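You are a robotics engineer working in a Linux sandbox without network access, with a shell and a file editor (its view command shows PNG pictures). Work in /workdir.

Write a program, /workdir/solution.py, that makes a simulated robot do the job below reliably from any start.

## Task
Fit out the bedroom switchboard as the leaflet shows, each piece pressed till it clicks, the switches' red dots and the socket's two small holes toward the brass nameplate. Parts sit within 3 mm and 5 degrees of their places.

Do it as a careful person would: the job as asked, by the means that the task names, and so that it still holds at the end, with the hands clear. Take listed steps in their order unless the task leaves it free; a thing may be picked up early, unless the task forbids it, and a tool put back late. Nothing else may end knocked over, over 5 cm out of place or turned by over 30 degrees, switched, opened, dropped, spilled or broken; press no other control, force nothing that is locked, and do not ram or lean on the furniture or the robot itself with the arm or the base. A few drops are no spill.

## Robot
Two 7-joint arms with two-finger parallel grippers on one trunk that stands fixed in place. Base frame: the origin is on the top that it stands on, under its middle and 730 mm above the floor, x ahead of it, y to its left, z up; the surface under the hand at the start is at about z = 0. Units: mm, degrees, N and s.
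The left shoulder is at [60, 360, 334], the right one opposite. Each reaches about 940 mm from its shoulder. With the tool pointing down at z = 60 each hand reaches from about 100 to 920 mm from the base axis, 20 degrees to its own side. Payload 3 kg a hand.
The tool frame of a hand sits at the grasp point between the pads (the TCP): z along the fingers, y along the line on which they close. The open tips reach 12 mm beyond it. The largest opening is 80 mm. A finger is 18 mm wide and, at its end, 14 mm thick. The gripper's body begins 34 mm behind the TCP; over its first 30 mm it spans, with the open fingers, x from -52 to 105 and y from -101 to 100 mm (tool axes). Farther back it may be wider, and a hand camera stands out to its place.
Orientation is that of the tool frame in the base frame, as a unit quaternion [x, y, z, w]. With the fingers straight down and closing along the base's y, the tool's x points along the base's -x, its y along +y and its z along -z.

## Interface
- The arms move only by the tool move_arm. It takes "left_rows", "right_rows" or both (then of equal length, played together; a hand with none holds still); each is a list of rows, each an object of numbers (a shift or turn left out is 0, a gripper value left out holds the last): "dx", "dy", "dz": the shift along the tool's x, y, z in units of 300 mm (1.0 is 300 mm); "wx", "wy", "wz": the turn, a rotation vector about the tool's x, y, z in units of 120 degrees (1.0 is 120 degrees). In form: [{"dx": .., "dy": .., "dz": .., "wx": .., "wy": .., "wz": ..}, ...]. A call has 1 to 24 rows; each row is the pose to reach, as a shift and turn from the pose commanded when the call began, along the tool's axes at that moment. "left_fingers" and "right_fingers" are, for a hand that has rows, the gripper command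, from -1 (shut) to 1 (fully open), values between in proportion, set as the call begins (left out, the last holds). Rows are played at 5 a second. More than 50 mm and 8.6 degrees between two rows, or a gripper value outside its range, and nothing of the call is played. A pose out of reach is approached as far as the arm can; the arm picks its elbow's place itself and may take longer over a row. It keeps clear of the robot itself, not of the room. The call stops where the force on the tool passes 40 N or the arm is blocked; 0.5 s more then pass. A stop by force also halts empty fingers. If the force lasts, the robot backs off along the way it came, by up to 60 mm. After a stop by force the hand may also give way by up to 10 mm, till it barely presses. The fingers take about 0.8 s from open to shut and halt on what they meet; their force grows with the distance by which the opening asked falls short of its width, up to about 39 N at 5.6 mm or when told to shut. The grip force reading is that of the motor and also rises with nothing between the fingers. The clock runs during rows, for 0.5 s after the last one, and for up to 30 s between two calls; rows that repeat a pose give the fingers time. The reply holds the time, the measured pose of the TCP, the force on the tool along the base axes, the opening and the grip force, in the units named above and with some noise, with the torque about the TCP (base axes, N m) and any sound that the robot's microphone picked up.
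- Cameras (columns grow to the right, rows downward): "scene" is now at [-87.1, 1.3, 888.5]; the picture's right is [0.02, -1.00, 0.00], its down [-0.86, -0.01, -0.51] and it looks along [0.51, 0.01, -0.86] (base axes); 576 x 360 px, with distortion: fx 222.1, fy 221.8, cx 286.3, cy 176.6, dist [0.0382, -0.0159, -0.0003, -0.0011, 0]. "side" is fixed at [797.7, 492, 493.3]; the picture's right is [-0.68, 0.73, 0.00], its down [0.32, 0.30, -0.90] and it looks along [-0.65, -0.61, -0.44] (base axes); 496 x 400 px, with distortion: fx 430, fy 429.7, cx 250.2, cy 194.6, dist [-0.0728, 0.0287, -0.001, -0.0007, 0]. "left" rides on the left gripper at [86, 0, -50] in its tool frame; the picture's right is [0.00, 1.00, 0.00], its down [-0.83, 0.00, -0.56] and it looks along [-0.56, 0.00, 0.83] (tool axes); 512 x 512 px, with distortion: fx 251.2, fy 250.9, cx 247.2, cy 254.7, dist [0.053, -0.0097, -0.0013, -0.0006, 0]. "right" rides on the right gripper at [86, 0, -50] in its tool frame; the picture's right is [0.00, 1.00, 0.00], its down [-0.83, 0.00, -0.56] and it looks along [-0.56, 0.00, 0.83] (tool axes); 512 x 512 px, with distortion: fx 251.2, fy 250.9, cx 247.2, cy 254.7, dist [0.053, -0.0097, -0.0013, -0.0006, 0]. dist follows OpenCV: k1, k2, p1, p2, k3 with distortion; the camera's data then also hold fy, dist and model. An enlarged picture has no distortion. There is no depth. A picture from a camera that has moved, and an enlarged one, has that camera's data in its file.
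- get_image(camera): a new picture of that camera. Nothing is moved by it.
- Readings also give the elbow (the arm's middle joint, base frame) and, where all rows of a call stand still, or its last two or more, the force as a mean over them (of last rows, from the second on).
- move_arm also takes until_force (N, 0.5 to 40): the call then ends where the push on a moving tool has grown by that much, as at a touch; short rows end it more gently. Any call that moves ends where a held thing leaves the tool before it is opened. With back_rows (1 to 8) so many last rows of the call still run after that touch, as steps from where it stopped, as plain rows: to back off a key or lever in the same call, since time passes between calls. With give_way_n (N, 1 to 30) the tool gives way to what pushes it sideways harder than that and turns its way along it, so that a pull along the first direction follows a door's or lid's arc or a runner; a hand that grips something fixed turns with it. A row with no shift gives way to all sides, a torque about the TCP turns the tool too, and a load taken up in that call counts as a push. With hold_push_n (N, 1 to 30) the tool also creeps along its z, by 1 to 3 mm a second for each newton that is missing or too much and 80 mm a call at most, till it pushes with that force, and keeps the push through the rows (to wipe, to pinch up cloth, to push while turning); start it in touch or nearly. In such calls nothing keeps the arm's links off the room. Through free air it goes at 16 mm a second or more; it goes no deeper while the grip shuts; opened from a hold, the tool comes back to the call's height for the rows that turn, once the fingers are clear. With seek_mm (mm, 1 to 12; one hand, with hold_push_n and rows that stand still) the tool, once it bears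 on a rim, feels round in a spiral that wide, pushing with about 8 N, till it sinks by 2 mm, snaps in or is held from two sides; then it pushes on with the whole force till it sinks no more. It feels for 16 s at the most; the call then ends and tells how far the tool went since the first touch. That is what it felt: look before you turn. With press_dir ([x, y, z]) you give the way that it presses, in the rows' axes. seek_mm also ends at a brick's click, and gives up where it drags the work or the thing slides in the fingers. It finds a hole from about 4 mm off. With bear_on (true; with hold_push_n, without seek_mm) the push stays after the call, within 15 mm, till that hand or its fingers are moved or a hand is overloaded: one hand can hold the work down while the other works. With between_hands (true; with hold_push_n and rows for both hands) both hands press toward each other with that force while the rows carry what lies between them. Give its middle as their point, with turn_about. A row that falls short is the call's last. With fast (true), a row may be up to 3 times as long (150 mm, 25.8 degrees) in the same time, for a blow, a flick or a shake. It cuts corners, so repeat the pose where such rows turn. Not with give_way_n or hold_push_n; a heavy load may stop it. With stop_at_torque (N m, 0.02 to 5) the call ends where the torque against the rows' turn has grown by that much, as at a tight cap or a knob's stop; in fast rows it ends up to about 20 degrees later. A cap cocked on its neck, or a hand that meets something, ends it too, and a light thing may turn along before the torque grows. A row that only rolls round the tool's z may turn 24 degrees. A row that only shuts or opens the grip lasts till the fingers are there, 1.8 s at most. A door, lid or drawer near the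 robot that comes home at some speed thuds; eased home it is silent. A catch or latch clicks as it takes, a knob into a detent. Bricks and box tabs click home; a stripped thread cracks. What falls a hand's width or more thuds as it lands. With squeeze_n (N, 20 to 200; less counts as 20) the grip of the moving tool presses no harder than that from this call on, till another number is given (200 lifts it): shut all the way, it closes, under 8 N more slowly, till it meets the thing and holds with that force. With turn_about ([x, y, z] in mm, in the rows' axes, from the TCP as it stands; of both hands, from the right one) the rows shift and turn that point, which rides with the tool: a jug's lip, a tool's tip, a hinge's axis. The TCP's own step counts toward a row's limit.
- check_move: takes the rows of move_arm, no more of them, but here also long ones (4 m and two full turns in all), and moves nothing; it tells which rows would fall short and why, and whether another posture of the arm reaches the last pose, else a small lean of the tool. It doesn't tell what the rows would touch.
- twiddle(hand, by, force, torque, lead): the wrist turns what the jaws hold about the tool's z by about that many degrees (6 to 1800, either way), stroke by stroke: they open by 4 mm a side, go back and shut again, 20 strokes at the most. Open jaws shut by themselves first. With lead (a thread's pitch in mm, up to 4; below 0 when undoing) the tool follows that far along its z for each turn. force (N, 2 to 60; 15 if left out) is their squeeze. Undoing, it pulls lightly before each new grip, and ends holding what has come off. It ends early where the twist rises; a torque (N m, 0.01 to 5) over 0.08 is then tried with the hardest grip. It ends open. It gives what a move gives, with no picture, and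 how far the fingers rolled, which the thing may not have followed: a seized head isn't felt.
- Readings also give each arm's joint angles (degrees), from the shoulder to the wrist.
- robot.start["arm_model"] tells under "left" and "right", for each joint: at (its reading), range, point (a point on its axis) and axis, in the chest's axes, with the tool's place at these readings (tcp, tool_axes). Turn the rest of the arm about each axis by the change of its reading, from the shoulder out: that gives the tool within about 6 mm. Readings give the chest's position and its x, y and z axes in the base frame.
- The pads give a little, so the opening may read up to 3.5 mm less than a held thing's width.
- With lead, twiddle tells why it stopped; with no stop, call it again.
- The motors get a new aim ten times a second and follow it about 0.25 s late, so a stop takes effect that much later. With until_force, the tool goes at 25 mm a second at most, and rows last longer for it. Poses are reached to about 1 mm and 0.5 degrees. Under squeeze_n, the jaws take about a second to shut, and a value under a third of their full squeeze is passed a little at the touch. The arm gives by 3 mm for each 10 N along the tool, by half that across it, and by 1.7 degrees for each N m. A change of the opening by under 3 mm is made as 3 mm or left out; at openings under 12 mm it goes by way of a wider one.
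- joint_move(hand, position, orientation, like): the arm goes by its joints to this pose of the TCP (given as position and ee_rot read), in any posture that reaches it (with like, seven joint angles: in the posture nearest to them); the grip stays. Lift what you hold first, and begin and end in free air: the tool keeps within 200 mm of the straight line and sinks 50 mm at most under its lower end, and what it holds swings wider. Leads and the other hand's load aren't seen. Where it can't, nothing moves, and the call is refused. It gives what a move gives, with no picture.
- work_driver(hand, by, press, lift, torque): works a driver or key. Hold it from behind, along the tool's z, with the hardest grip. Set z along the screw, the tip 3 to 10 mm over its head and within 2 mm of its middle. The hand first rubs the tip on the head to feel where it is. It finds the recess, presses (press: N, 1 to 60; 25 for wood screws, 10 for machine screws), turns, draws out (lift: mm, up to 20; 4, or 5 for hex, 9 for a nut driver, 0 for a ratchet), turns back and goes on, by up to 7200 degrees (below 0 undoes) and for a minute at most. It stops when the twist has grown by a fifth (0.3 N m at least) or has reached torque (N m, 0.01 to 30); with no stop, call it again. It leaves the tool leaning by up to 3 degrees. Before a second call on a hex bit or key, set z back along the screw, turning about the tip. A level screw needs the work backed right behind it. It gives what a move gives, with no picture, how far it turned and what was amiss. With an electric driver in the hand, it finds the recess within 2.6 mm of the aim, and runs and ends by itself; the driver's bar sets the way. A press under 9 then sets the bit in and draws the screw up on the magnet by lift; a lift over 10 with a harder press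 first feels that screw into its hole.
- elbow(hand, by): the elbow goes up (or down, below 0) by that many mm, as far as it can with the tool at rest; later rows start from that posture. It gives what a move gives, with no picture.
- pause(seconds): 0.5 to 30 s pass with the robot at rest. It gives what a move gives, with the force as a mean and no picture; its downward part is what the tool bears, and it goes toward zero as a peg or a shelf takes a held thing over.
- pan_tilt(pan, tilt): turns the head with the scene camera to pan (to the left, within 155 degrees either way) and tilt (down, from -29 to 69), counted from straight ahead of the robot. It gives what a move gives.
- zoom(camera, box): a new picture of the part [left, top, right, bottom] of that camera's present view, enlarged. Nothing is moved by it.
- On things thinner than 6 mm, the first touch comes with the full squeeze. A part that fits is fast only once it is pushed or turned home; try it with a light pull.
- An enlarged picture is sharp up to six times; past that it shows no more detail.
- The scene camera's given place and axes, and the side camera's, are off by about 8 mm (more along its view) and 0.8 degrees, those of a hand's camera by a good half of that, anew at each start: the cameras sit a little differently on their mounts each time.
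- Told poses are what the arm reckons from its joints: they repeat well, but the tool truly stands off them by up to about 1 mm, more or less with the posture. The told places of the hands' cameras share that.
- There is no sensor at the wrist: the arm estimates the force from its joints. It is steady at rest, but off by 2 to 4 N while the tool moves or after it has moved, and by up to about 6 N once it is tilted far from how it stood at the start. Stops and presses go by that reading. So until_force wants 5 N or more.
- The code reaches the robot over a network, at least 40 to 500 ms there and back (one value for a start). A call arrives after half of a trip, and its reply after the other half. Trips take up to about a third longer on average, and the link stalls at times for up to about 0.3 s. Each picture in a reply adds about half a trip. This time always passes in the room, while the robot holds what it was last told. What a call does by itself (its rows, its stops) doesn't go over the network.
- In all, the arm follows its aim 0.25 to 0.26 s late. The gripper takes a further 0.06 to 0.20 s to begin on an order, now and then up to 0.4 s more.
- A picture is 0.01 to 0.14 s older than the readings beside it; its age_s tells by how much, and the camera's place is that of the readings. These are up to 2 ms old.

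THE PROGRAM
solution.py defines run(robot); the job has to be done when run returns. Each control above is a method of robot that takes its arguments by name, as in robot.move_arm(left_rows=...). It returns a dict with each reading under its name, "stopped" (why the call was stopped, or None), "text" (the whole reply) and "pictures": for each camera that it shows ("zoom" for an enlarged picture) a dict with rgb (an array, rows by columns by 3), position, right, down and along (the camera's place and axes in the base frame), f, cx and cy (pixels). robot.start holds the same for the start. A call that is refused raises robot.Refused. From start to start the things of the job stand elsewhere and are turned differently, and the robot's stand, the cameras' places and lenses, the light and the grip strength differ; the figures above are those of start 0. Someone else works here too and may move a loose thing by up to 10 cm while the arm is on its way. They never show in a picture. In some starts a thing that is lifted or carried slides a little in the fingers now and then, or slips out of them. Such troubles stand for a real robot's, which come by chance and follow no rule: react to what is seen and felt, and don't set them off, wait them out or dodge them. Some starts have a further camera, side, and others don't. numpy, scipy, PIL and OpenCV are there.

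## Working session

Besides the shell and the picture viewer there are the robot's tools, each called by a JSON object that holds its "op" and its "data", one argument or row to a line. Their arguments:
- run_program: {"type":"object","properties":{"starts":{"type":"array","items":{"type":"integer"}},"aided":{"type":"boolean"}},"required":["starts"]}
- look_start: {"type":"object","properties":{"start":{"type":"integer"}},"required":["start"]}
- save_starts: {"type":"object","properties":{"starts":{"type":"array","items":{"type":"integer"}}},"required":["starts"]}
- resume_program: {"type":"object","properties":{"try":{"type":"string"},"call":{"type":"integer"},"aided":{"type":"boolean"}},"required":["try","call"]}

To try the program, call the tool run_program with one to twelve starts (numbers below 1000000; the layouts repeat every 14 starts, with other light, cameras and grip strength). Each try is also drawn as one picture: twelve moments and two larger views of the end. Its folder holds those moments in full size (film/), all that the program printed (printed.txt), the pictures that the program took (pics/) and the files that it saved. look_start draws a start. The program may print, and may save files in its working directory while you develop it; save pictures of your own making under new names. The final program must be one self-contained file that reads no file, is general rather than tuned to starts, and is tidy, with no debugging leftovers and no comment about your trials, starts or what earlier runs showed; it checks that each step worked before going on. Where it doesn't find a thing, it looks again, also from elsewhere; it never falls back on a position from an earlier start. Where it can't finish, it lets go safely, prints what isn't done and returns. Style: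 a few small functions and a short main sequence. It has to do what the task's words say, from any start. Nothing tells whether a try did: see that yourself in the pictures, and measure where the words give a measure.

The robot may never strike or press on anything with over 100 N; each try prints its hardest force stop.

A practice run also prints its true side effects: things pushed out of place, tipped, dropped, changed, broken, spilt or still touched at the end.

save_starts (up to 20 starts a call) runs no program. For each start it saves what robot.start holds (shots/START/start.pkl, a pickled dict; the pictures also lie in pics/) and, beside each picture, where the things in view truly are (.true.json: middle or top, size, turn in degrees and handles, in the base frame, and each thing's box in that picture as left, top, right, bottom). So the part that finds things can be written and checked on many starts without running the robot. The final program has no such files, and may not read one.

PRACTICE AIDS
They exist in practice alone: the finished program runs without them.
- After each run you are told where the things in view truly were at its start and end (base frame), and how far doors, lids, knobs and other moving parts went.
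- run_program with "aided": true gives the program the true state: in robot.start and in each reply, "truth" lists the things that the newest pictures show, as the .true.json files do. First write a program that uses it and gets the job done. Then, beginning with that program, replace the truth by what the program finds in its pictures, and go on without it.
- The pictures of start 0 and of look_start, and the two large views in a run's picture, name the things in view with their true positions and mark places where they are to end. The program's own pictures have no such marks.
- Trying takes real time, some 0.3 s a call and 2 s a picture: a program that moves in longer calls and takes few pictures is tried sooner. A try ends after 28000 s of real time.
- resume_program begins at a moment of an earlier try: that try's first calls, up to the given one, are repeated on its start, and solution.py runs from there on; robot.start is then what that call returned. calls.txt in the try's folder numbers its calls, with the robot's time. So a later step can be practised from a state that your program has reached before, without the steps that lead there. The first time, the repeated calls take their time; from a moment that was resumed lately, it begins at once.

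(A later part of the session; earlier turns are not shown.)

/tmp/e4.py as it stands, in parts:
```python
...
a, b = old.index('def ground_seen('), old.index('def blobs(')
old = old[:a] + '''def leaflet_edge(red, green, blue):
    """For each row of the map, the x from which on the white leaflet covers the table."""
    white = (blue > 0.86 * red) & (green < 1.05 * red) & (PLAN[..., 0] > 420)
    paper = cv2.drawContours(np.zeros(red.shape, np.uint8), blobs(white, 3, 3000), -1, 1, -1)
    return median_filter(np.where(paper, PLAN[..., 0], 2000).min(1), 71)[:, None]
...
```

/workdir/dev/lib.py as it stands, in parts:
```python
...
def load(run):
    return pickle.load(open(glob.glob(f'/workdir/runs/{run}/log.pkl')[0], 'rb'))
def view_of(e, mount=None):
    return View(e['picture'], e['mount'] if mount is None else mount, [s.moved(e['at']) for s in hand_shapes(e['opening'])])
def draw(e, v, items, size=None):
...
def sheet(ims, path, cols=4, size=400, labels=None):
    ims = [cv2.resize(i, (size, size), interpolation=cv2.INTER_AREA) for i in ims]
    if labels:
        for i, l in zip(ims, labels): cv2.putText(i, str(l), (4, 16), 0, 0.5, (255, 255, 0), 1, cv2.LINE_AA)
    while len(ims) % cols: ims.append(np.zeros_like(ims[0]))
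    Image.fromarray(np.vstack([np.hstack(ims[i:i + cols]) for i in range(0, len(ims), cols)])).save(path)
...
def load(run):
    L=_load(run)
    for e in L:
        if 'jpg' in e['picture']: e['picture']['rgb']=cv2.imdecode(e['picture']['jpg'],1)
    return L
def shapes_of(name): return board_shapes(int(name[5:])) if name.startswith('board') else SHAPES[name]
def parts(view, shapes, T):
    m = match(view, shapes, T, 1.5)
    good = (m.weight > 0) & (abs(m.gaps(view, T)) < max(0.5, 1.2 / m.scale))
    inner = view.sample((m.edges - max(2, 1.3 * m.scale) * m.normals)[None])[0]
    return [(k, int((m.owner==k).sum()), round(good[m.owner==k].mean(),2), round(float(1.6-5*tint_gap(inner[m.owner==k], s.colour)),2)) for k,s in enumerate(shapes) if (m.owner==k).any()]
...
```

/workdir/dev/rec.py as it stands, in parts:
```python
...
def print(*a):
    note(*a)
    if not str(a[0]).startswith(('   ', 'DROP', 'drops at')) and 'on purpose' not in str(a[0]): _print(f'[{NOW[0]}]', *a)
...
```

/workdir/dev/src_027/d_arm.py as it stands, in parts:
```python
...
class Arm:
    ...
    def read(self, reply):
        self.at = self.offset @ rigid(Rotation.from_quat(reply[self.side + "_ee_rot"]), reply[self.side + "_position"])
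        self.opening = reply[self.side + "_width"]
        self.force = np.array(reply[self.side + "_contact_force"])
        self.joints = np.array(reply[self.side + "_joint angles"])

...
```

```bash
cd /workdir && grep -B4 "switchboard is not where" runs/030_start74/trace.txt | grep -E "line_up" | cut -c1-150 | head -8; grep -E "MOVE|Setback|SURVEY|stopped" runs/030_start74/trace.txt | tail -14 | cut -c1-170; python3 - <<'E'
exec(open('/workdir/dev/lib.py').read())
ims=[];lab=[]
for r,idx in (('030_start70',(123,124,135)),('030_start74',(137,)),('030_start76',(132,134))):
    L=load(r)
    for i in idx:
        e=L[i]; v=view_of(e); best={}
        for f in e['fits']: best[f['name']]=f
        ims.append(draw(e,v,[(shapes_of(f['name']),f['T']) for f in best.values()])); lab.append(f"{r[-2:]} {i} "+' '.join(f"{k} {f['sure']:.2f}" for k,f in best.items()))
sheet(ims,'/workdir/pics/a.png',3,480,lab)
E
```

```text
[477 t1008]   v137 line_up/look light sure 0.91 moved [ 0.1 -0.1 -0.6 -0.1  0.6  0.1] at [195.4 -33.8  90. ] 88.3
[477 t1008]   v137 line_up/look board9 sure 0.12 moved [ 3.6 16.2  0.8  0.1  0.1 -2.5] at [184.5 -65.3   0.8] -94.0
[518 t1138]   v152 line_up/look light sure 0.90 moved [ 0.1 -0.1  0.  -0.  -0.1  0.1] at [193.6 -36.7  68.4] 87.9
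[518 t1138]   v152 line_up/look board9 sure 0.51 moved [-0.2 -0.1 -0.1  0.1  0.   0.2] at [202.  -71.5   0.5] -91.4
[565 t1278]   v169 line_up/look light sure 0.91 moved [ 0.2  0.  -0.1 -0.   0.1  0.1] at [193.4 -36.7  68.1] 88.3
[565 t1278]   v169 line_up/look board9 sure 0.47 moved [ 0.5 -0.2  0.3  0.  -0.   0.4] at [202.2 -71.    0.8] -91.3
[605 t1405]   v183 line_up/look light sure 0.90 moved [ 0.  -0.1 -0.1 -0.   0.2  0.1] at [194.  -36.3  68.3] 88.1
[605 t1405]   v183 line_up/look board9 sure 0.48 moved [ 0.3 -0.1  0.1  0.   0.   0.3] at [202.1 -71.4   0.5] -91.4
[645 t1532] Setback: the switchboard is not where it was.
[648 t1546]     stopped: row 14 (right hand): TOUCH | heard: None [628.4, -395.8, 25.1] [-2.2, 0.3, 1.7] 35.0
[678 t1631] SURVEY 39s v198-209 light [ 623 -397   13] t88 (true t88 off 1)
[678 t1631] MOVE light [ 589.6 -395.7   11.6] right w36.2 yaw -2 lean 43 -> seat 178 lean -45 tilt 88>0 1s [-32 -17] [-2  1]
[693 t1672] Setback: the switchboard is not where it was.
[695 t1682]     stopped: row 19 (right hand): the held thing left the tool | heard: thud [627.6, -396.0, 83.1] [-2.0, 0.5, -0.5] 0.0
[697 t1691]     stopped: row 13 (right hand): TOUCH | heard: None [627.6, -395.6, 15.0] [-2.2, -0.2, 2.3] 0.0
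[718 t1767] SURVEY 34s v215-223 light [ 521 -382   13] t88 (true t88 off 2)
[718 t1767] MOVE light [ 488.  -375.2   11.6] right w40.02206055385707 yaw 165 lean -0 -> [380.2 -61.2  11.5] -6 lean -0 tilt 88>88 0s [-28 -15] [-9 -9]
[732 t1798]     stopped: row 2 (right hand): TOUCH | heard: None [345.0, -56.2, 70.1] [-1.2, 1.3, 4.9] 35.5
[793 t1996] SURVEY 132s v228-264  MISSING ['light'] [('light', (347.0, -60.0, 61.0), 76)]
[793 t1996] Setback: no light was found.
[851 t2222] SURVEY 128s v265-297  MISSING ['light'] [('light', (347.0, -60.0, 61.0), 76)]
[851 t2222] Setback: no light was found.
```

View /workdir/pics/a.png

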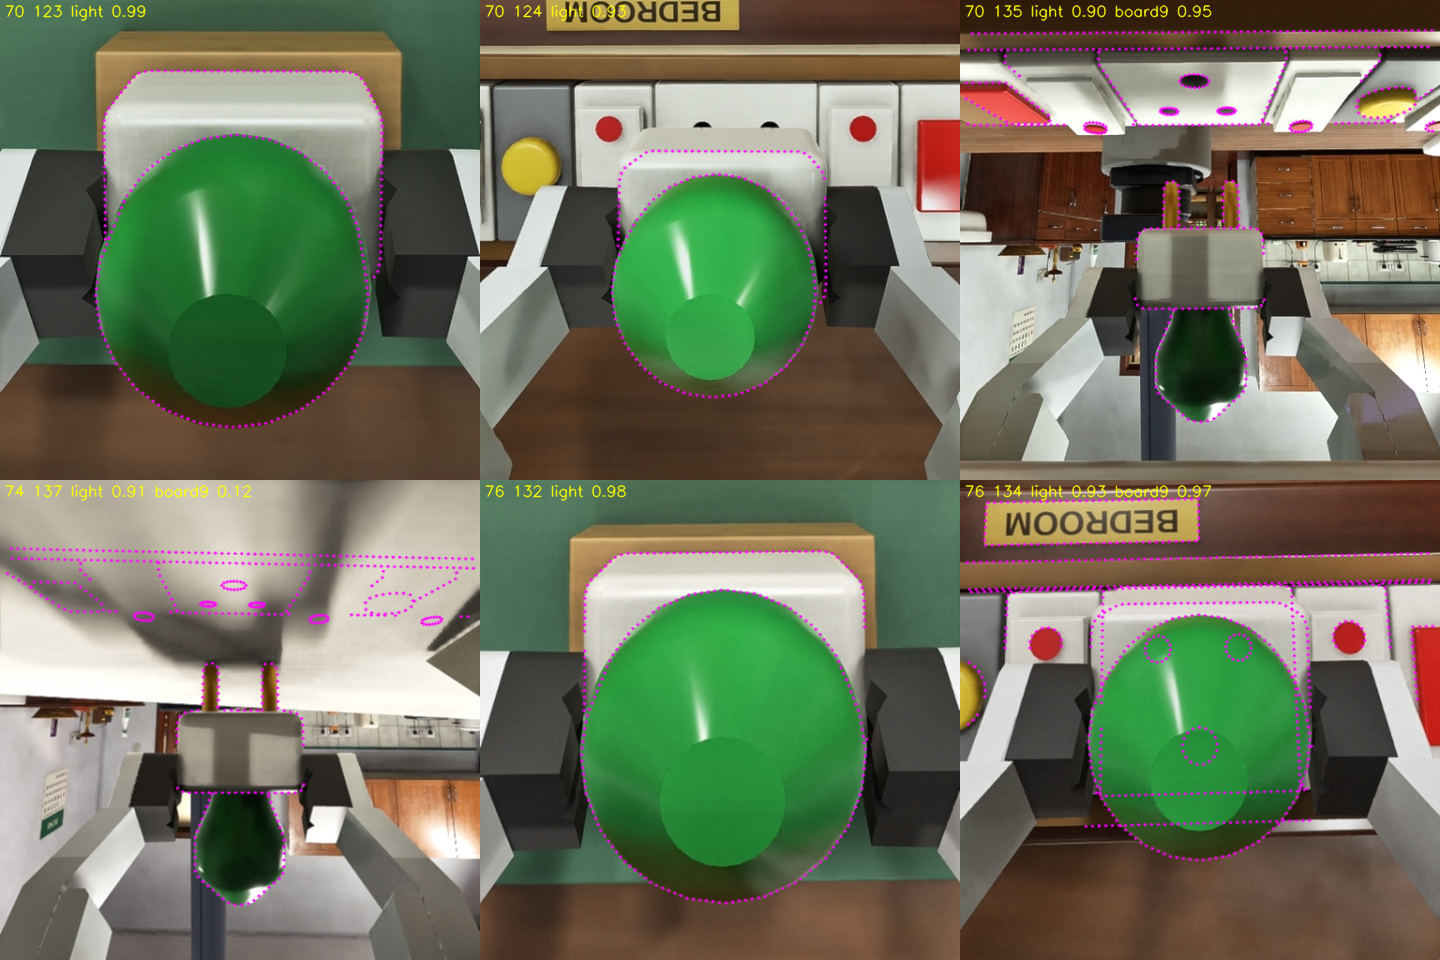

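```bash
cd /workdir && python3 - <<'E'
exec(open('/workdir/dev/lib.py').read())
ims=[];lab=[]
L=load('030_start74')
for i in (136,137,151,152,169,227):
    e=L[i]; v=view_of(e); best={}
    for f in e['fits']: best[f['name']]=f
    print(i,e['why'],v.camera[:3,3],v.camera[:3,2],e['at'][:3,3],e['picture']['f'],e['picture']['rgb'].shape, [parts(v,shapes_of(k),f['T']) for k,f in best.items() if k.startswith('board')][:1] if i==152 else '')
    ims.append(draw(e,v,[(shapes_of(f['name']),f['T']) for f in best.values()])); lab.append(f"{i} "+' '.join(f"{k} {f['sure']:.2f}" for k,f in best.items()))
sheet(ims,'/workdir/pics/a.png',3,480,lab)
E
sed -n '/^\[465 /,/^\[481 /p' runs/030_start74/trace.txt | cut -c1-200
```

```text
136 pick/look [ 604.8  -389.54  122.07] [-0.16  0.02 -0.99] [ 634.41 -390.68   26.21] 575.6 (512, 512, 3) 
137 line_up/look [304.51 -36.58 102.62] [-0.98  0.03 -0.19] [207.83 -34.17 129.33] 359.8 (512, 512, 3) 
151 line_up/look [303.31 -35.79 101.92] [-0.98  0.04 -0.19] [206.67 -32.19 128.62] 358.3 (512, 512, 3) 
152 line_up/look [302.1  -40.59  80.11] [-0.98  0.04 -0.18] [205.7  -36.99 107.68] 402.4 (512, 512, 3) [[(4, 40, np.float64(0.85), 1.51), (12, 1, np.float64(1.0), 1.52), (13, 11, np.float64(0.91), 1.5), (15, 2, np.float64(1.0), 1.51), (16, 9, np.float64(1.0), 1.49), (18, 6, np.float64(0.33), 1.51), (20, 16, np.float64(1.0), 1.45), (22, 6, np.float64(1.0), 1.51), (24, 16, np.float64(0.56), 1.33), (32, 71, np.float64(0.01), 1.49)]]
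169 line_up/look [302.31 -39.07  81.42] [-0.98  0.02 -0.19] [205.58 -36.87 107.95] 405.4 (512, 512, 3) 
227 advance/set_down [260.44 -38.69 118.71] [ 0.55 -0.21 -0.81] [346.37 -57.2   70.33] 733.1 (512, 512, 3) 
[465 t977] SURVEY 35s v125-133 light [ 629 -392   13] t89 (true t88 off 1)
[465 t977] MOVE light [ 595.2 -389.8   12.4] right w36.2 yaw -3 lean 44 -> seat 179 lean -45 tilt 89>0 2s [-23 -12] [ 4 -6]
[469 t989]   v134 pick/look light sure 0.91 moved [-0.1  1.  -0.  -0.1  0.3 -0.8] at [ 595.1 -388.9   12.4] -70.8
[471 t993]   v135 pick/look light sure 0.91 moved [-0.1  0.3 -0.6 -0.3 -0.4 -0.1] at [ 595.  -388.6   11.8] -86.6
[474 t997]   v136 pick/look light sure 0.92 moved [ 0.3 -0.   0.5  0.   0.1 -0.1] at [ 595.4 -387.9   11.7] -83.9
[477 t1008]   v137 line_up/look light sure 0.91 moved [ 0.1 -0.1 -0.6 -0.1  0.6  0.1] at [195.4 -33.8  90. ] 88.3
[477 t1008]   v137 line_up/look board9 sure 0.12 moved [ 3.6 16.2  0.8  0.1  0.1 -2.5] at [184.5 -65.3   0.8] -94.0
[477 t1008] Setback: the switchboard is not where it was.
[480 t1024]     stopped: row 15 (right hand): TOUCH | heard: None [631.8, -392.1, 25.5] [-2.1, -0.1, 1.8] 35.0
[488 t1042]   v139 survey/find_board board9 sure 0.75 moved [-0.1 -0.  -0.  -0.  -0.1  0. ] at [200.8 -69.3  -0.1] -91.8
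[488 t1042]   v139 survey/find_board board9 sure 0.50 moved [-0.1  0.  -0.1  0.1 -0.1  0. ] at [200.8 -69.3  -0.3] 88.2
[503 t1099] SURVEY 36s v138-147 light [ 628 -393   13] t88 (true t88 off 1)
[503 t1099] MOVE light [ 594.4 -391.1   12. ] right w36.2 yaw -3 lean 43 -> seat 178 lean -45 tilt 88>0 1s [-21 -11] [ 4 -9]
[507 t1115]   v148 pick/look light sure 0.94 moved [-0.2  1.3  0.2 -0.1  0.1 -0.6] at [ 594.2 -389.7   12.2] -81.0
[509 t1119]   v149 pick/look light sure 0.95 moved [-0.  -0.  -0.3 -0.4 -0.2 -0.1] at [ 594.1 -389.7   11.9] -95.1
[512 t1123]   v150 pick/look light sure 0.92 moved [ 0.2  0.4  0.1 -0.1  0.   0.1] at [ 594.3 -389.4   11.8] -95.6
[515 t1134]   v151 line_up/look light sure 0.88 moved [ 0.5 -0.2 -0.4 -0.   0.3  0.1] at [194.9 -31.9  89.3] 87.9
[515 t1134]   v151 line_up/look board9 sure 0.72 moved [-1.9 -0.9  0.6  0.1  0.1  0.2] at [201.8 -71.3   0.6] -91.6
[516 t1136]     at glide [-0.5  0.1 39.8] [-1.8  2.   0.6]  
[517 t1138]     at feel [-0.2 -0.2 19.3] [-1.1  1.   1.1]  
[518 t1138]   v152 line_up/look light sure 0.90 moved [ 0.1 -0.1  0.  -0.  -0.1  0.1] at [193.6 -36.7  68.4] 87.9
[518 t1138]   v152 line_up/look board9 sure 0.51 moved [-0.2 -0.1 -0.1  0.1  0.   0.2] at [202.  -71.5   0.5] -91.4
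[518 t1138] Setback: the switchboard is not where it was.
[521 t1153]     stopped: row 15 (right hand): TOUCH | heard: None [630.9, -394.0, 25.2] [-1.8, 0.0, 2.6] 35.0
[530 t1170]   v154 survey/find_board board9 sure 0.78 moved [ 0.1 -0.1 -0.3  0.1 -0.  -0.1] at [201.6 -68.7  -0.2] -91.9
[530 t1170]   v154 survey/find_board board9 sure 0.51 moved [ 0.2 -0.  -0.3  0.1 -0.1 -0.1] at [201.7 -68.7  -0.1] 88.1
[550 t1237] SURVEY 40s v153-164 light [ 627 -395   13] t88 (true t88 off 1)
[550 t1237] MOVE light [ 593.2 -393.4   11.9] right w36.2 yaw -3 lean 43 -> seat 178 lean -45 tilt 88>0 1s [-15  -8] [4 3]
[554 t1255]   v165 pick/look light sure 0.94 moved [ 0.1  1.2  0.3 -0.1  0.2 -0.2] at [ 593.3 -392.2   12.2] -92.3
[556 t1259]   v166 pick/look light sure 0.94 moved [ 0.1  0.3 -0.4 -0.4 -0.2 -0.1] at [ 593.5 -391.9   11.8] -105.1
[559 t1263]   v167 pick/look light sure 0.90 moved [ 0.1  0.2 -0.2 -0.2 -0.   0.4] at [ 593.3 -390.8   12. ] -109.5
[562 t1274]   v168 line_up/look light sure 0.84 moved [ 0.4 -0.1 -0.2  0.   0.1  0. ] at [195.2 -33.5  92.2] 87.8
[562 t1274]   v168 line_up/look board9 sure 0.75 moved [-2.8 -0.2  0.5  0.1  0.1  0.2] at [201.8 -71.6   0.5] -91.7
[563 t1276]     at glide [-0.2  0.9 42.7] [-1.5  1.3  0.4]  
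[564 t1278]     at feel [ 0.  -0.5 18.7] [-1.5  1.1  0.1]  
[565 t1278]   v169 line_up/look light sure 0.91 moved [ 0.2  0.  -0.1 -0.   0.1  0.1] at [193.4 -36.7  68.1] 88.3
[565 t1278]   v169 line_up/look board9 sure 0.47 moved [ 0.5 -0.2  0.3  0.  -0.   0.4] at [202.2 -71.    0.8] -91.3
[565 t1278] Setback: the switchboard is not where it was.
[568 t1293]     stopped: row 14 (right hand): TOUCH | heard: None [630.7, -395.0, 25.2] [-2.3, -0.6, 1.1] 35.0
[576 t1310]   v171 survey/find_board board9 sure 0.78 moved [-0.1  0.1 -0.   0.1 -0.  -0. ] at [201.  -69.2  -0.4] -91.8
[576 t1310]   v171 survey/find_board board9 sure 0.53 moved [-0.   0.1  0.   0.1 -0.1 -0. ] at [201.1 -69.1  -0.3] 88.1
[590 t1370] SURVEY 34s v170-178 light [ 626 -396   13] t88 (true t88 off 1)
[590 t1370] MOVE light [ 592.5 -394.1   12.2] right w36.2 yaw -3 lean 43 -> seat 178 lean -45 tilt 88>0 1s [-10  -5] [-1 -8]
[594 t1382]   v179 pick/look light sure 0.93 moved [-0.2  1.3 -0.  -0.1  0.2 -0.6] at [ 592.3 -392.8   12.2] -84.4
[596 t1386]   v180 pick/look light sure 0.92 moved [-0.1  0.1 -0.4 -0.4 -0.1 -0.1] at [ 592.2 -392.6   11.8] -100.8
[599 t1390]   v181 pick/look light sure 0.92 moved [ 0.2  0.2  0.1 -0.  -0.   0. ] at [ 592.3 -392.5   11.7] -100.3
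[602 t1401]   v182 line_up/look light sure 0.89 moved [ 0.3 -0.1 -0.4 -0.  -0.   0.1] at [193.3 -34.4  91.6] 88.2
[602 t1401]   v182 line_up/look board9 sure 0.74 moved [-2.4 -0.8  0.4  0.1  0.1  0.2] at [201.8 -71.7   0.4] -91.7
[603 t1403]     at glide [ 0.1  0.1 42.3] [-1.9  0.2  0.3]  
[604 t1405]     at feel [-0.2 -0.1 19.2] [-1.8 -0.3  0.7]  
[605 t1405]   v183 line_up/look light sure 0.90 moved [ 0.  -0.1 -0.1 -0.   0.2  0.1] at [194.  -36.3  68.3] 88.1
[605 t1405]   v183 line_up/look board9 sure 0.48 moved [ 0.3 -0.1  0.1  0.   0.   0.3] at [202.1 -71.4   0.5] -91.4
[605 t1405] Setback: the switchboard is not where it was.
[608 t1419]     stopped: row 12 (right hand): TOUCH | heard: None [629.4, -394.6, 30.3] [-2.3, -0.6, 3.1] 35.0
[616 t1437]   v185 survey/find_board board9 sure 0.73 moved [-0.   0.1  0.1 -0.  -0.1 -0. ] at [201.1 -69.3  -0.2] -91.8
[616 t1437]   v185 survey/find_board board9 sure 0.49 moved [-0.   0.2  0.1  0.1 -0.1 -0.1] at [201.1 -69.2  -0.2] 88.2
[630 t1495] SURVEY 35s v184-192 light [ 624 -396   13] t88 (true t88 off 1)
[630 t1495] MOVE light [ 590.9 -394.9   11.7] right w36.2 yaw -2 lean 43 -> seat 178 lean -45 tilt 88>0 1s [-8 -4] [ -1 -10]
[634 t1509]   v193 pick/look light sure 0.94 moved [-0.4  1.2  0.3 -0.1  0.3 -1. ] at [ 590.5 -393.7   11.9] -83.0
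[636 t1513]   v194 pick/look light sure 0.95 moved [-0.  -0.  -0.2 -0.3 -0.1 -0.1] at [ 590.5 -393.7   11.7] -95.3
[639 t1517]   v195 pick/look light sure 0.94 moved [ 0.1  0.  -0.1 -0.1 -0.   0.4] at [ 590.5 -393.    11.9] -102.8
[642 t1528]   v196 line_up/look light sure 0.84 moved [ 0.4 -0.1 -0.3  0.   0.2  0. ] at [194.  -33.8  91.3] 88.0
[642 t1528]   v196 line_up/look board9 sure 0.74 moved [-2.1 -0.8  0.5  0.1  0.1  0.2] at [201.8 -71.4   0.5] -91.6
[643 t1530]     at glide [-0.   0.4 41.6] [-2.4  0.6 -0.4]  
[644 t1532]     at feel [ 0.   0.  19.4] [-1.4  0.9  0.7]  
[645 t1532]   v197 line_up/look light sure 0.90 moved [ 0.1  0.2 -0.1 -0.1  0.1  0. ] at [193.9 -36.6  68.4] 88.4
[645 t1532]   v197 line_up/look board9 sure 0.50 moved [ 0.1  0.1  0.   0.1 -0.   0.3] at [201.8 -71.2   0.6] -91.3
[645 t1532] Setback: the switchboard is not where it was.
[648 t1546]     stopped: row 14 (right hand): TOUCH | heard: None [628.4, -395.8, 25.1] [-2.2, 0.3, 1.7] 35.0
[657 t1564]   v199 survey/find_board board9 sure 0.76 moved [ 0.  -0.1  0.1  0.   0.   0.2] at [201.5 -69.   -0.3] -92.0
[657 t1564]   v199 survey/find_board board9 sure 0.50 moved [ 0.  -0.   0.  -0.  -0.   0.2] at [201.5 -69.   -0.3] 88.1
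[668 t1620]     TEXT ['head pan, tilt: [-12.2, 64.9]'] [-0.1, -36.1, 0.1, 142.7, -0.1, 73.5, 0.0] [-33.3, -25.1, -26.3, 153.8, -14.0, 49.9, -18.3]
[678 t1631] SURVEY 39s v198-209 light [ 623 -397   13] t88 (true t88 off 1)
[678 t1631] MOVE light [ 589.6 -395.7   11.6] right w36.2 yaw -2 lean 43 -> seat 178 lean -45 tilt 88>0 1s [-32 -17] [-2  1]
[682 t1648]   v210 pick/look light sure 0.95 moved [ 0.4  1.2  0.1 -0.1  0.3 -0.8] at [ 590.  -394.5   11.7] -84.3
[684 t1652]   v211 pick/look light sure 0.92 moved [ 0.3  0.5 -0.  -0.4  0.1 -0.1] at [ 590.3 -394.    11.7] -97.5
[687 t1656]   v212 pick/look light sure 0.94 moved [-0.   0.2 -0.2  0.2 -0.1 -0.5] at [ 590.3 -393.7   11.7] -103.5
[690 t1666]   v213 line_up/look light sure 0.65 moved [ 0.9 -0.1  0.9 -0.1  0.   0.1] at [194.  -33.5  87.7] 87.9
[690 t1666]   v213 line_up/look light sure 0.81 moved [-0.4 -0.1  1.5 -0.1  6.8  0.1] at [197.3 -33.7  87. ] 87.9
[690 t1666]   v213 line_up/look board9 sure 0.71 moved [-2.5 -0.2  0.4  0.   0.   0.3] at [201.8 -71.5   0.4] -91.6
[691 t1670]     at glide [ 0.5 -0.  37.8] [-1.3  1.9 -0.2]  
[692 t1672]     at feel [-0.5  1.  18.7] [-2.   0.1  1. ]  
[693 t1672]   v214 line_up/look light sure 0.82 moved [ 0.  -0.1 -0.2  0.  -0.1 -0. ] at [194.5 -35.9  68.1] 88.5
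[693 t1672]   v214 line_up/look board9 sure 0.27 moved [ 0.6 -1.3  1.5  0.1 -0.5  0. ] at [203.  -70.5   1.6] -91.6
[693 t1672] Setback: the switchboard is not where it was.
[695 t1682]     stopped: row 19 (right hand): the held thing left the tool | heard: thud [627.6, -396.0, 83.1] [-2.0, 0.5, -0.5] 0.0
[697 t1691]     stopped: row 13 (right hand): TOUCH | heard: None [627.6, -395.6, 15.0] [-2.2, -0.2, 2.3] 0.0
[704 t1707]   v216 survey/find_board board9 sure 0.79 moved [1.5 0.1 0.5 0.1 0.  1.8] at [200.9 -69.   -0.5] -91.9
[704 t1707]   v216 survey/find_board board9 sure 0.53 moved [ 1.5  0.2  0.6  0.1 -0.   1.8] at [201.  -69.   -0.4] 88.1
[718 t1767] SURVEY 34s v215-223 light [ 521 -382   13] t88 (true t88 off 2)
[718 t1767] MOVE light [ 488.  -375.2   11.6] right w40.02206055385707 yaw 165 lean -0 -> [380.2 -61.2  11.5] -6 lean -0 tilt 88>88 0s [-28 -15] [-9 -9]
[723 t1780]   v224 pick/look light sure 0.97 moved [-1.3 -0.  -0.1  0.9 -0.4  0.8] at [ 486.7 -375.2   11.5] -97.5
[725 t1784]   v225 pick/look light sure 0.89 moved [ 0.1 -0.3  0.1 -0.1 -0.1  0.1] at [ 486.8 -375.5   11.7] -98.4
[732 t1798]     stopped: row 2 (right hand): TOUCH | heard: None [345.0, -56.2, 70.1] [-1.2, 1.3, 4.9] 35.5
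[739 t1814]   v229 survey/find_board board9 sure 0.76 moved [-0.   0.1 -0.   0.  -0.1 -0. ] at [200.9 -69.3  -0.1] -91.8
[739 t1814]   v229 survey/find_board board9 sure 0.51 moved [-0.   0.1 -0.1  0.1 -0.1 -0. ] at [200.9 -69.2  -0.1] 88.2
[793 t1996] SURVEY 132s v228-264  MISSING ['light'] [('light', (347.0, -60.0, 61.0), 76)]
[793 t1996] Setback: no light was found.
[798 t2042]   v266 survey/find_board board9 sure 0.74 moved [ 0.3  0.2  0.4  0.1  0.  -0.1] at [201.5 -69.   -0.3] -91.9
[798 t2042]   v266 survey/find_board board9 sure 0.51 moved [ 0.3  0.3  0.6  0.2 -0.  -0.2] at [201.6 -68.9  -0.1] 88.1
[851 t2222] SURVEY 128s v265-297  MISSING ['light'] [('light', (347.0, -60.0, 61.0), 76)]
[851 t2222] Setback: no light was found.
[853 t2261] Not fitted: light.
[853 t2261] views 298 sim 2261s real 4404s cpu 684s
```

View /workdir/pics/a.png

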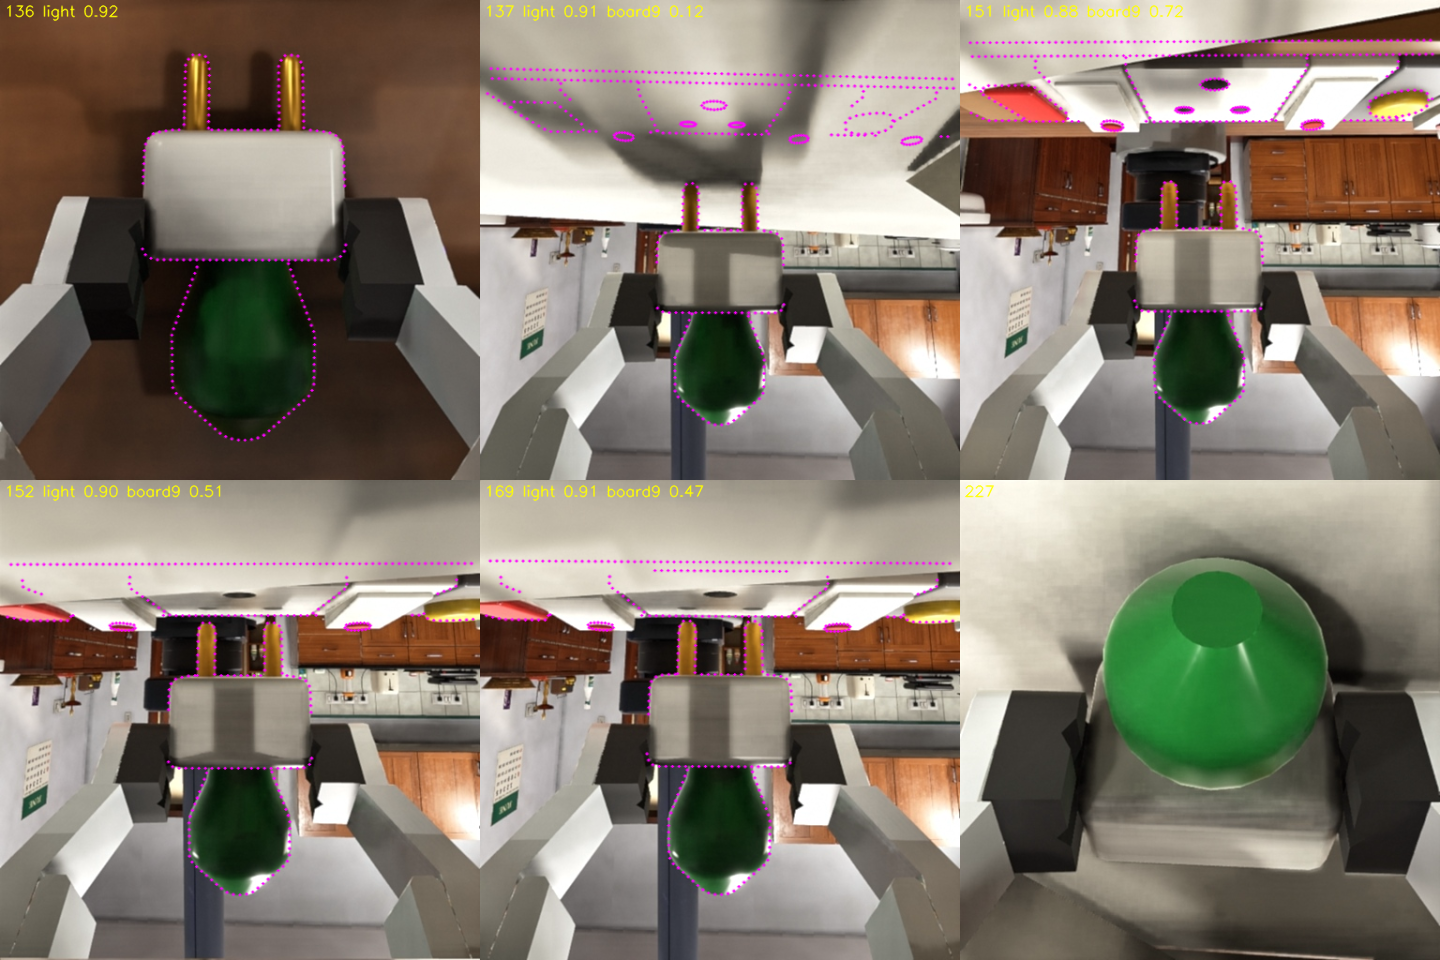

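```bash
cd /workdir && wc -l src/*.py && cat src/a_geometry.py src/b_models.py
```

```text
   80 src/a_geometry.py
  124 src/b_models.py
  256 src/c_vision.py
  196 src/d_arm.py
  174 src/e_plan.py
  464 src/f_job.py
 1294 total
"""Fit out the bedroom switchboard as its leaflet shows.

Every thing is a set of convex shapes whose outline is fitted to the edges in the
hand cameras' pictures. A piece goes straight to its seat where one hand reaches
both, else by way of a free spot on the table. Lengths are in mm, angles in degrees.
"""
from contextlib import suppress
from copy import copy
from dataclasses import dataclass
from functools import cache
from heapq import heappop, heappush
from itertools import count, product

import cv2
import numpy as np
from numpy.linalg import inv, norm
from scipy.ndimage import median_filter
from scipy.optimize import least_squares
from scipy.spatial import ConvexHull
from scipy.spatial.transform import Rotation


class Setback(Exception):
    """A step did not work out; it may be tried again after a new look."""


# ---------------------------------------------------------------- poses (4 x 4)

def unit(vectors):
    return vectors / (norm(vectors, axis=-1, keepdims=True) + 1e-9)


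def rigid(rotation, position):
    T = np.eye(4)
    T[:3, :3], T[:3, 3] = rotation.as_matrix(), position
    return T


def pose(x=0, y=0, z=0, yaw=0, pitch=0):
    return rigid(Rotation.from_euler("ZY", [yaw, pitch], degrees=True), (x, y, z))


def turns(*yaws):
    return [pose(yaw=yaw) for yaw in yaws]


def hand_pose(x, y, z, yaw, lean=0):
    """Fingers down; a lean points them toward the side that the camera is on."""
    return pose(x, y, z, yaw, 180 + lean)


def twist(v):
    return rigid(Rotation.from_rotvec(v[3:6], degrees=True), v[:3])


def untwist(T):
    return np.r_[T[:3, 3], Rotation.from_matrix(T[:3, :3]).as_rotvec(degrees=True)]


def apply(T, points):
    return np.asarray(points, float) @ T[:3, :3].T + T[:3, 3]


def raised(T, dz):
    return pose(z=dz) @ T


def heading(T):
    return np.degrees(np.arctan2(-T[0, 1], T[1, 1]))


def tilt(T):
    return np.degrees(np.arccos(np.clip(T[2, 2], -1, 1)))


def near(A, B, mm, degrees):
    gap = untwist(inv(A) @ B)
    return norm(gap[:3]) <= mm and norm(gap[3:]) <= degrees


# ---------------------------------------------------------------- the things

WHITE, GREY, BLACK = (225, 225, 225), (120, 120, 138), (22, 23, 26)
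RED, YELLOW, BRASS = (210, 32, 32), (222, 188, 45), (175, 135, 45)
CREAM, SHADE, COAL = (226, 223, 203), (108, 106, 94), (48, 48, 56)
BROWN, MAHOGANY, GREEN = (118, 80, 46), (66, 32, 30), (30, 135, 50)
MAT, WOOD = (68, 122, 98), (128, 85, 58)


@dataclass(eq=False)
class Shape:
    """A convex solid or a flat patch."""
    points: np.ndarray
    colour: tuple
    shade: int = 0          # +1: brighter than what lies round it, -1: darker
    weight: float = 1.0     # how far its outline is trusted
    mark: bool = False      # tells its thing from others, so it has to be seen

    def __post_init__(self):
        flat = np.linalg.matrix_rank(self.points - self.points[0], 1e-3) < 3
        self.planes = None if flat else np.unique(ConvexHull(self.points).equations.round(4), axis=0)

    def moved(self, T):
        shape = copy(self)
        shape.points, shape.mark = apply(T, self.points), False
        shape.planes = None if self.planes is None else self.planes @ inv(T)
        return shape


def block(width, depth, low, high, x=0, y=0, radius=0):
    corners = np.array(list(product((-1, 1), repeat=3)))[:, None]
    ball = np.array([d for d in product(range(3), repeat=3) if 1 in d], float)
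    ball = radius * unit(ball) if radius else np.zeros((1, 3))
    half = np.array([width, depth, high - low]) / 2 - radius
    return (corners * (half + ball)).reshape(-1, 3) + (x, y, (low + high) / 2)


def lathe(*rings, x=0, y=0):
    a = np.linspace(0, 2 * np.pi, 24, endpoint=False)
    return np.vstack([np.c_[x + r * np.cos(a), y + r * np.sin(a), 0 * a + z] for r, z in rings])


def module(width, colour, *features, radius=1):
    body = np.vstack([block(width - 3.6, 38.7, 3, 20), block(width - 5.6, 36.7, 0, 0)])
    flange = Shape(block(width, 45, 20, 32, radius=radius), colour, int(colour == WHITE), mark=True)
    return [Shape(body, BLACK, -1), flange, *features]


def frame_bar(width, depth, x, y):
    """One of the cover frame's four bars, which shows best by its top."""
    return [Shape(block(width, depth, 0, 9, x, y), BROWN, weight=0),
            Shape(block(width, depth, 9, 9, x, y), BROWN, mark=True)]


ROCKER = np.vstack([block(18, 0, 32, 36.4, y=-16.9), block(18, 0, 32, 32.9, y=16.9)])
DOT = apply(pose(0, -11.4, 37.1, 90, 6), lathe((3.55, 0), (3.55, -0.7)))
SHAPES = {
    "socket": module(45.2, WHITE, *[Shape(lathe((r, 32), x=x, y=y), SHADE, -1, mark=True)
                                    for r, x, y in ((3, -9.5, -9), (3, 9.5, -9), (4, 0, 12.5))], radius=0),
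    "regulator": module(45.2, GREY, Shape(lathe((2.95, 32), (2.95, 41), (2.1, 42)), BRASS, mark=True)),
    "indicator": module(22.3, WHITE, Shape(block(13.8, 25.8, 32, 34.8, radius=0.5), RED, -1, mark=True)),
    "bell": module(22.3, GREY, Shape(lathe((8, 32), (8, 34.6), (7, 35.5)), YELLOW, mark=True)),
    "switch": module(22.3, WHITE, Shape(ROCKER, WHITE, weight=0), Shape(DOT, RED, -1, mark=True)),
    "frame": [*frame_bar(208.4, 6.5, 0, -26.75), *frame_bar(208.4, 6.5, 0, 26.75),
              *frame_bar(20.8, 60, -114.6, 0), *frame_bar(20.8, 60, 114.6, 0)],
    "knob": [Shape(lathe((14.9, 0), (14.9, 14), (10, 17)), COAL, -1, mark=True), Shape(lathe((4.1, 0)), BLACK, -1)],
    "light": [*[Shape(lathe((1.5, 0), (2.45, 2), (2.45, 15), x=x), BRASS, weight=0.3) for x in (-9.5, 9.5)],
              Shape(block(36.2, 24.2, 15, 37, radius=3.1), WHITE, 1, mark=True),
              Shape(lathe((7.5, 37), (13.3, 52), (13, 59.5), (5, 67)), GREEN, weight=0.5, mark=True)],
}

# The turns of a piece that are easily mistaken for one another, and those with which it fits its seat.
ALIKE = dict.fromkeys(SHAPES, turns(0)) | {"socket": turns(0, 90, 180, 270), "regulator": turns(0, 90),
                                           "switch": turns(0, 180), "knob": [pose(), pose(z=17, pitch=180)]}
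SAME = dict.fromkeys(SHAPES, turns(0, 180)) | {"socket": turns(0), "switch": turns(0),
                                               "knob": turns(*range(0, 360, 30))}
SMALL = [kind for kind in SHAPES if kind != "frame"]
STAND = {"frame": 8, "light": 3}                    # how high their holders lift them
ENTRY = {"frame": 12, "knob": 10, "light": 15}      # how deep they go in (else 20)

# The leaflet's steps: what goes where on the board (x along it, -y toward the nameplate).
STEPS = [("socket", pose(-34.5, 0, 32)), ("regulator", pose(80.5, 0, 32)),
         ("indicator", pose(-92, 0, 32)), ("bell", pose(23, 0, 32)),
         ("switch", pose(-69, 0, 32)), ("switch", pose(0, 0, 32)), ("switch", pose(46, 0, 32)),
         ("frame", pose(0, 0, 52)), ("knob", pose(80.5, 0, 64)), ("light", pose(-34.5, -9, 49))]


@cache
def board_shapes(done):
    """The switchboard with its first few pieces in place."""
    shapes = [Shape(block(290, 110, 0, 18), MAHOGANY, weight=0),
              Shape(block(70, 14, 18.8, 18.8, y=-42.5), YELLOW, 1),
              Shape(block(250, 60, 18, 52), CREAM, 1)]
    for kind, seat in STEPS[done:7]:
        width = np.ptp(SHAPES[kind][0].points[:, 0]) + 1
        shapes.append(Shape(block(width, 39.7, 52, 52, x=seat[0, 3]), SHADE, -1))
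    return shapes + [shape.moved(seat) for kind, seat in STEPS[:done] for shape in SHAPES[kind]]


def cloud(shapes, T=np.eye(4)):
    return apply(T, np.vstack([shape.points for shape in shapes]))


@cache
def middle(kind):
    """A piece's centre of mass."""
    solids = [shape.points for shape in SHAPES[kind] if shape.planes is not None]
    return np.average([(p.min(0) + p.max(0)) / 2 for p in solids], 0, [ConvexHull(p).volume for p in solids])


def grounded(kind, turn):
    """The piece so turned, touching the level z = 0, its middle over the origin."""
    T = rigid(turn, -turn.apply(middle(kind)))
    return raised(T, -cloud(SHAPES[kind], T)[:, 2].min())


@cache
def rests(kind):
    """How a piece can lie on a level top: on its foot, on its head, and on either kind of side."""
    faces = ConvexHull(cloud(SHAPES[kind]) - middle(kind)).equations
    downs = [faces[np.argmax(faces[:, 3] - 100 * (faces[:, :3] @ side < 0.85)), :3] for side in np.eye(3)[::-1]]
    toppled = [grounded(kind, Rotation.align_vectors([(0, 0, -1)], [down])[0]) for down in downs]
    return [pose()] + {"frame": [], "light": toppled[1:], "knob": toppled[:2]}.get(kind, toppled)
```

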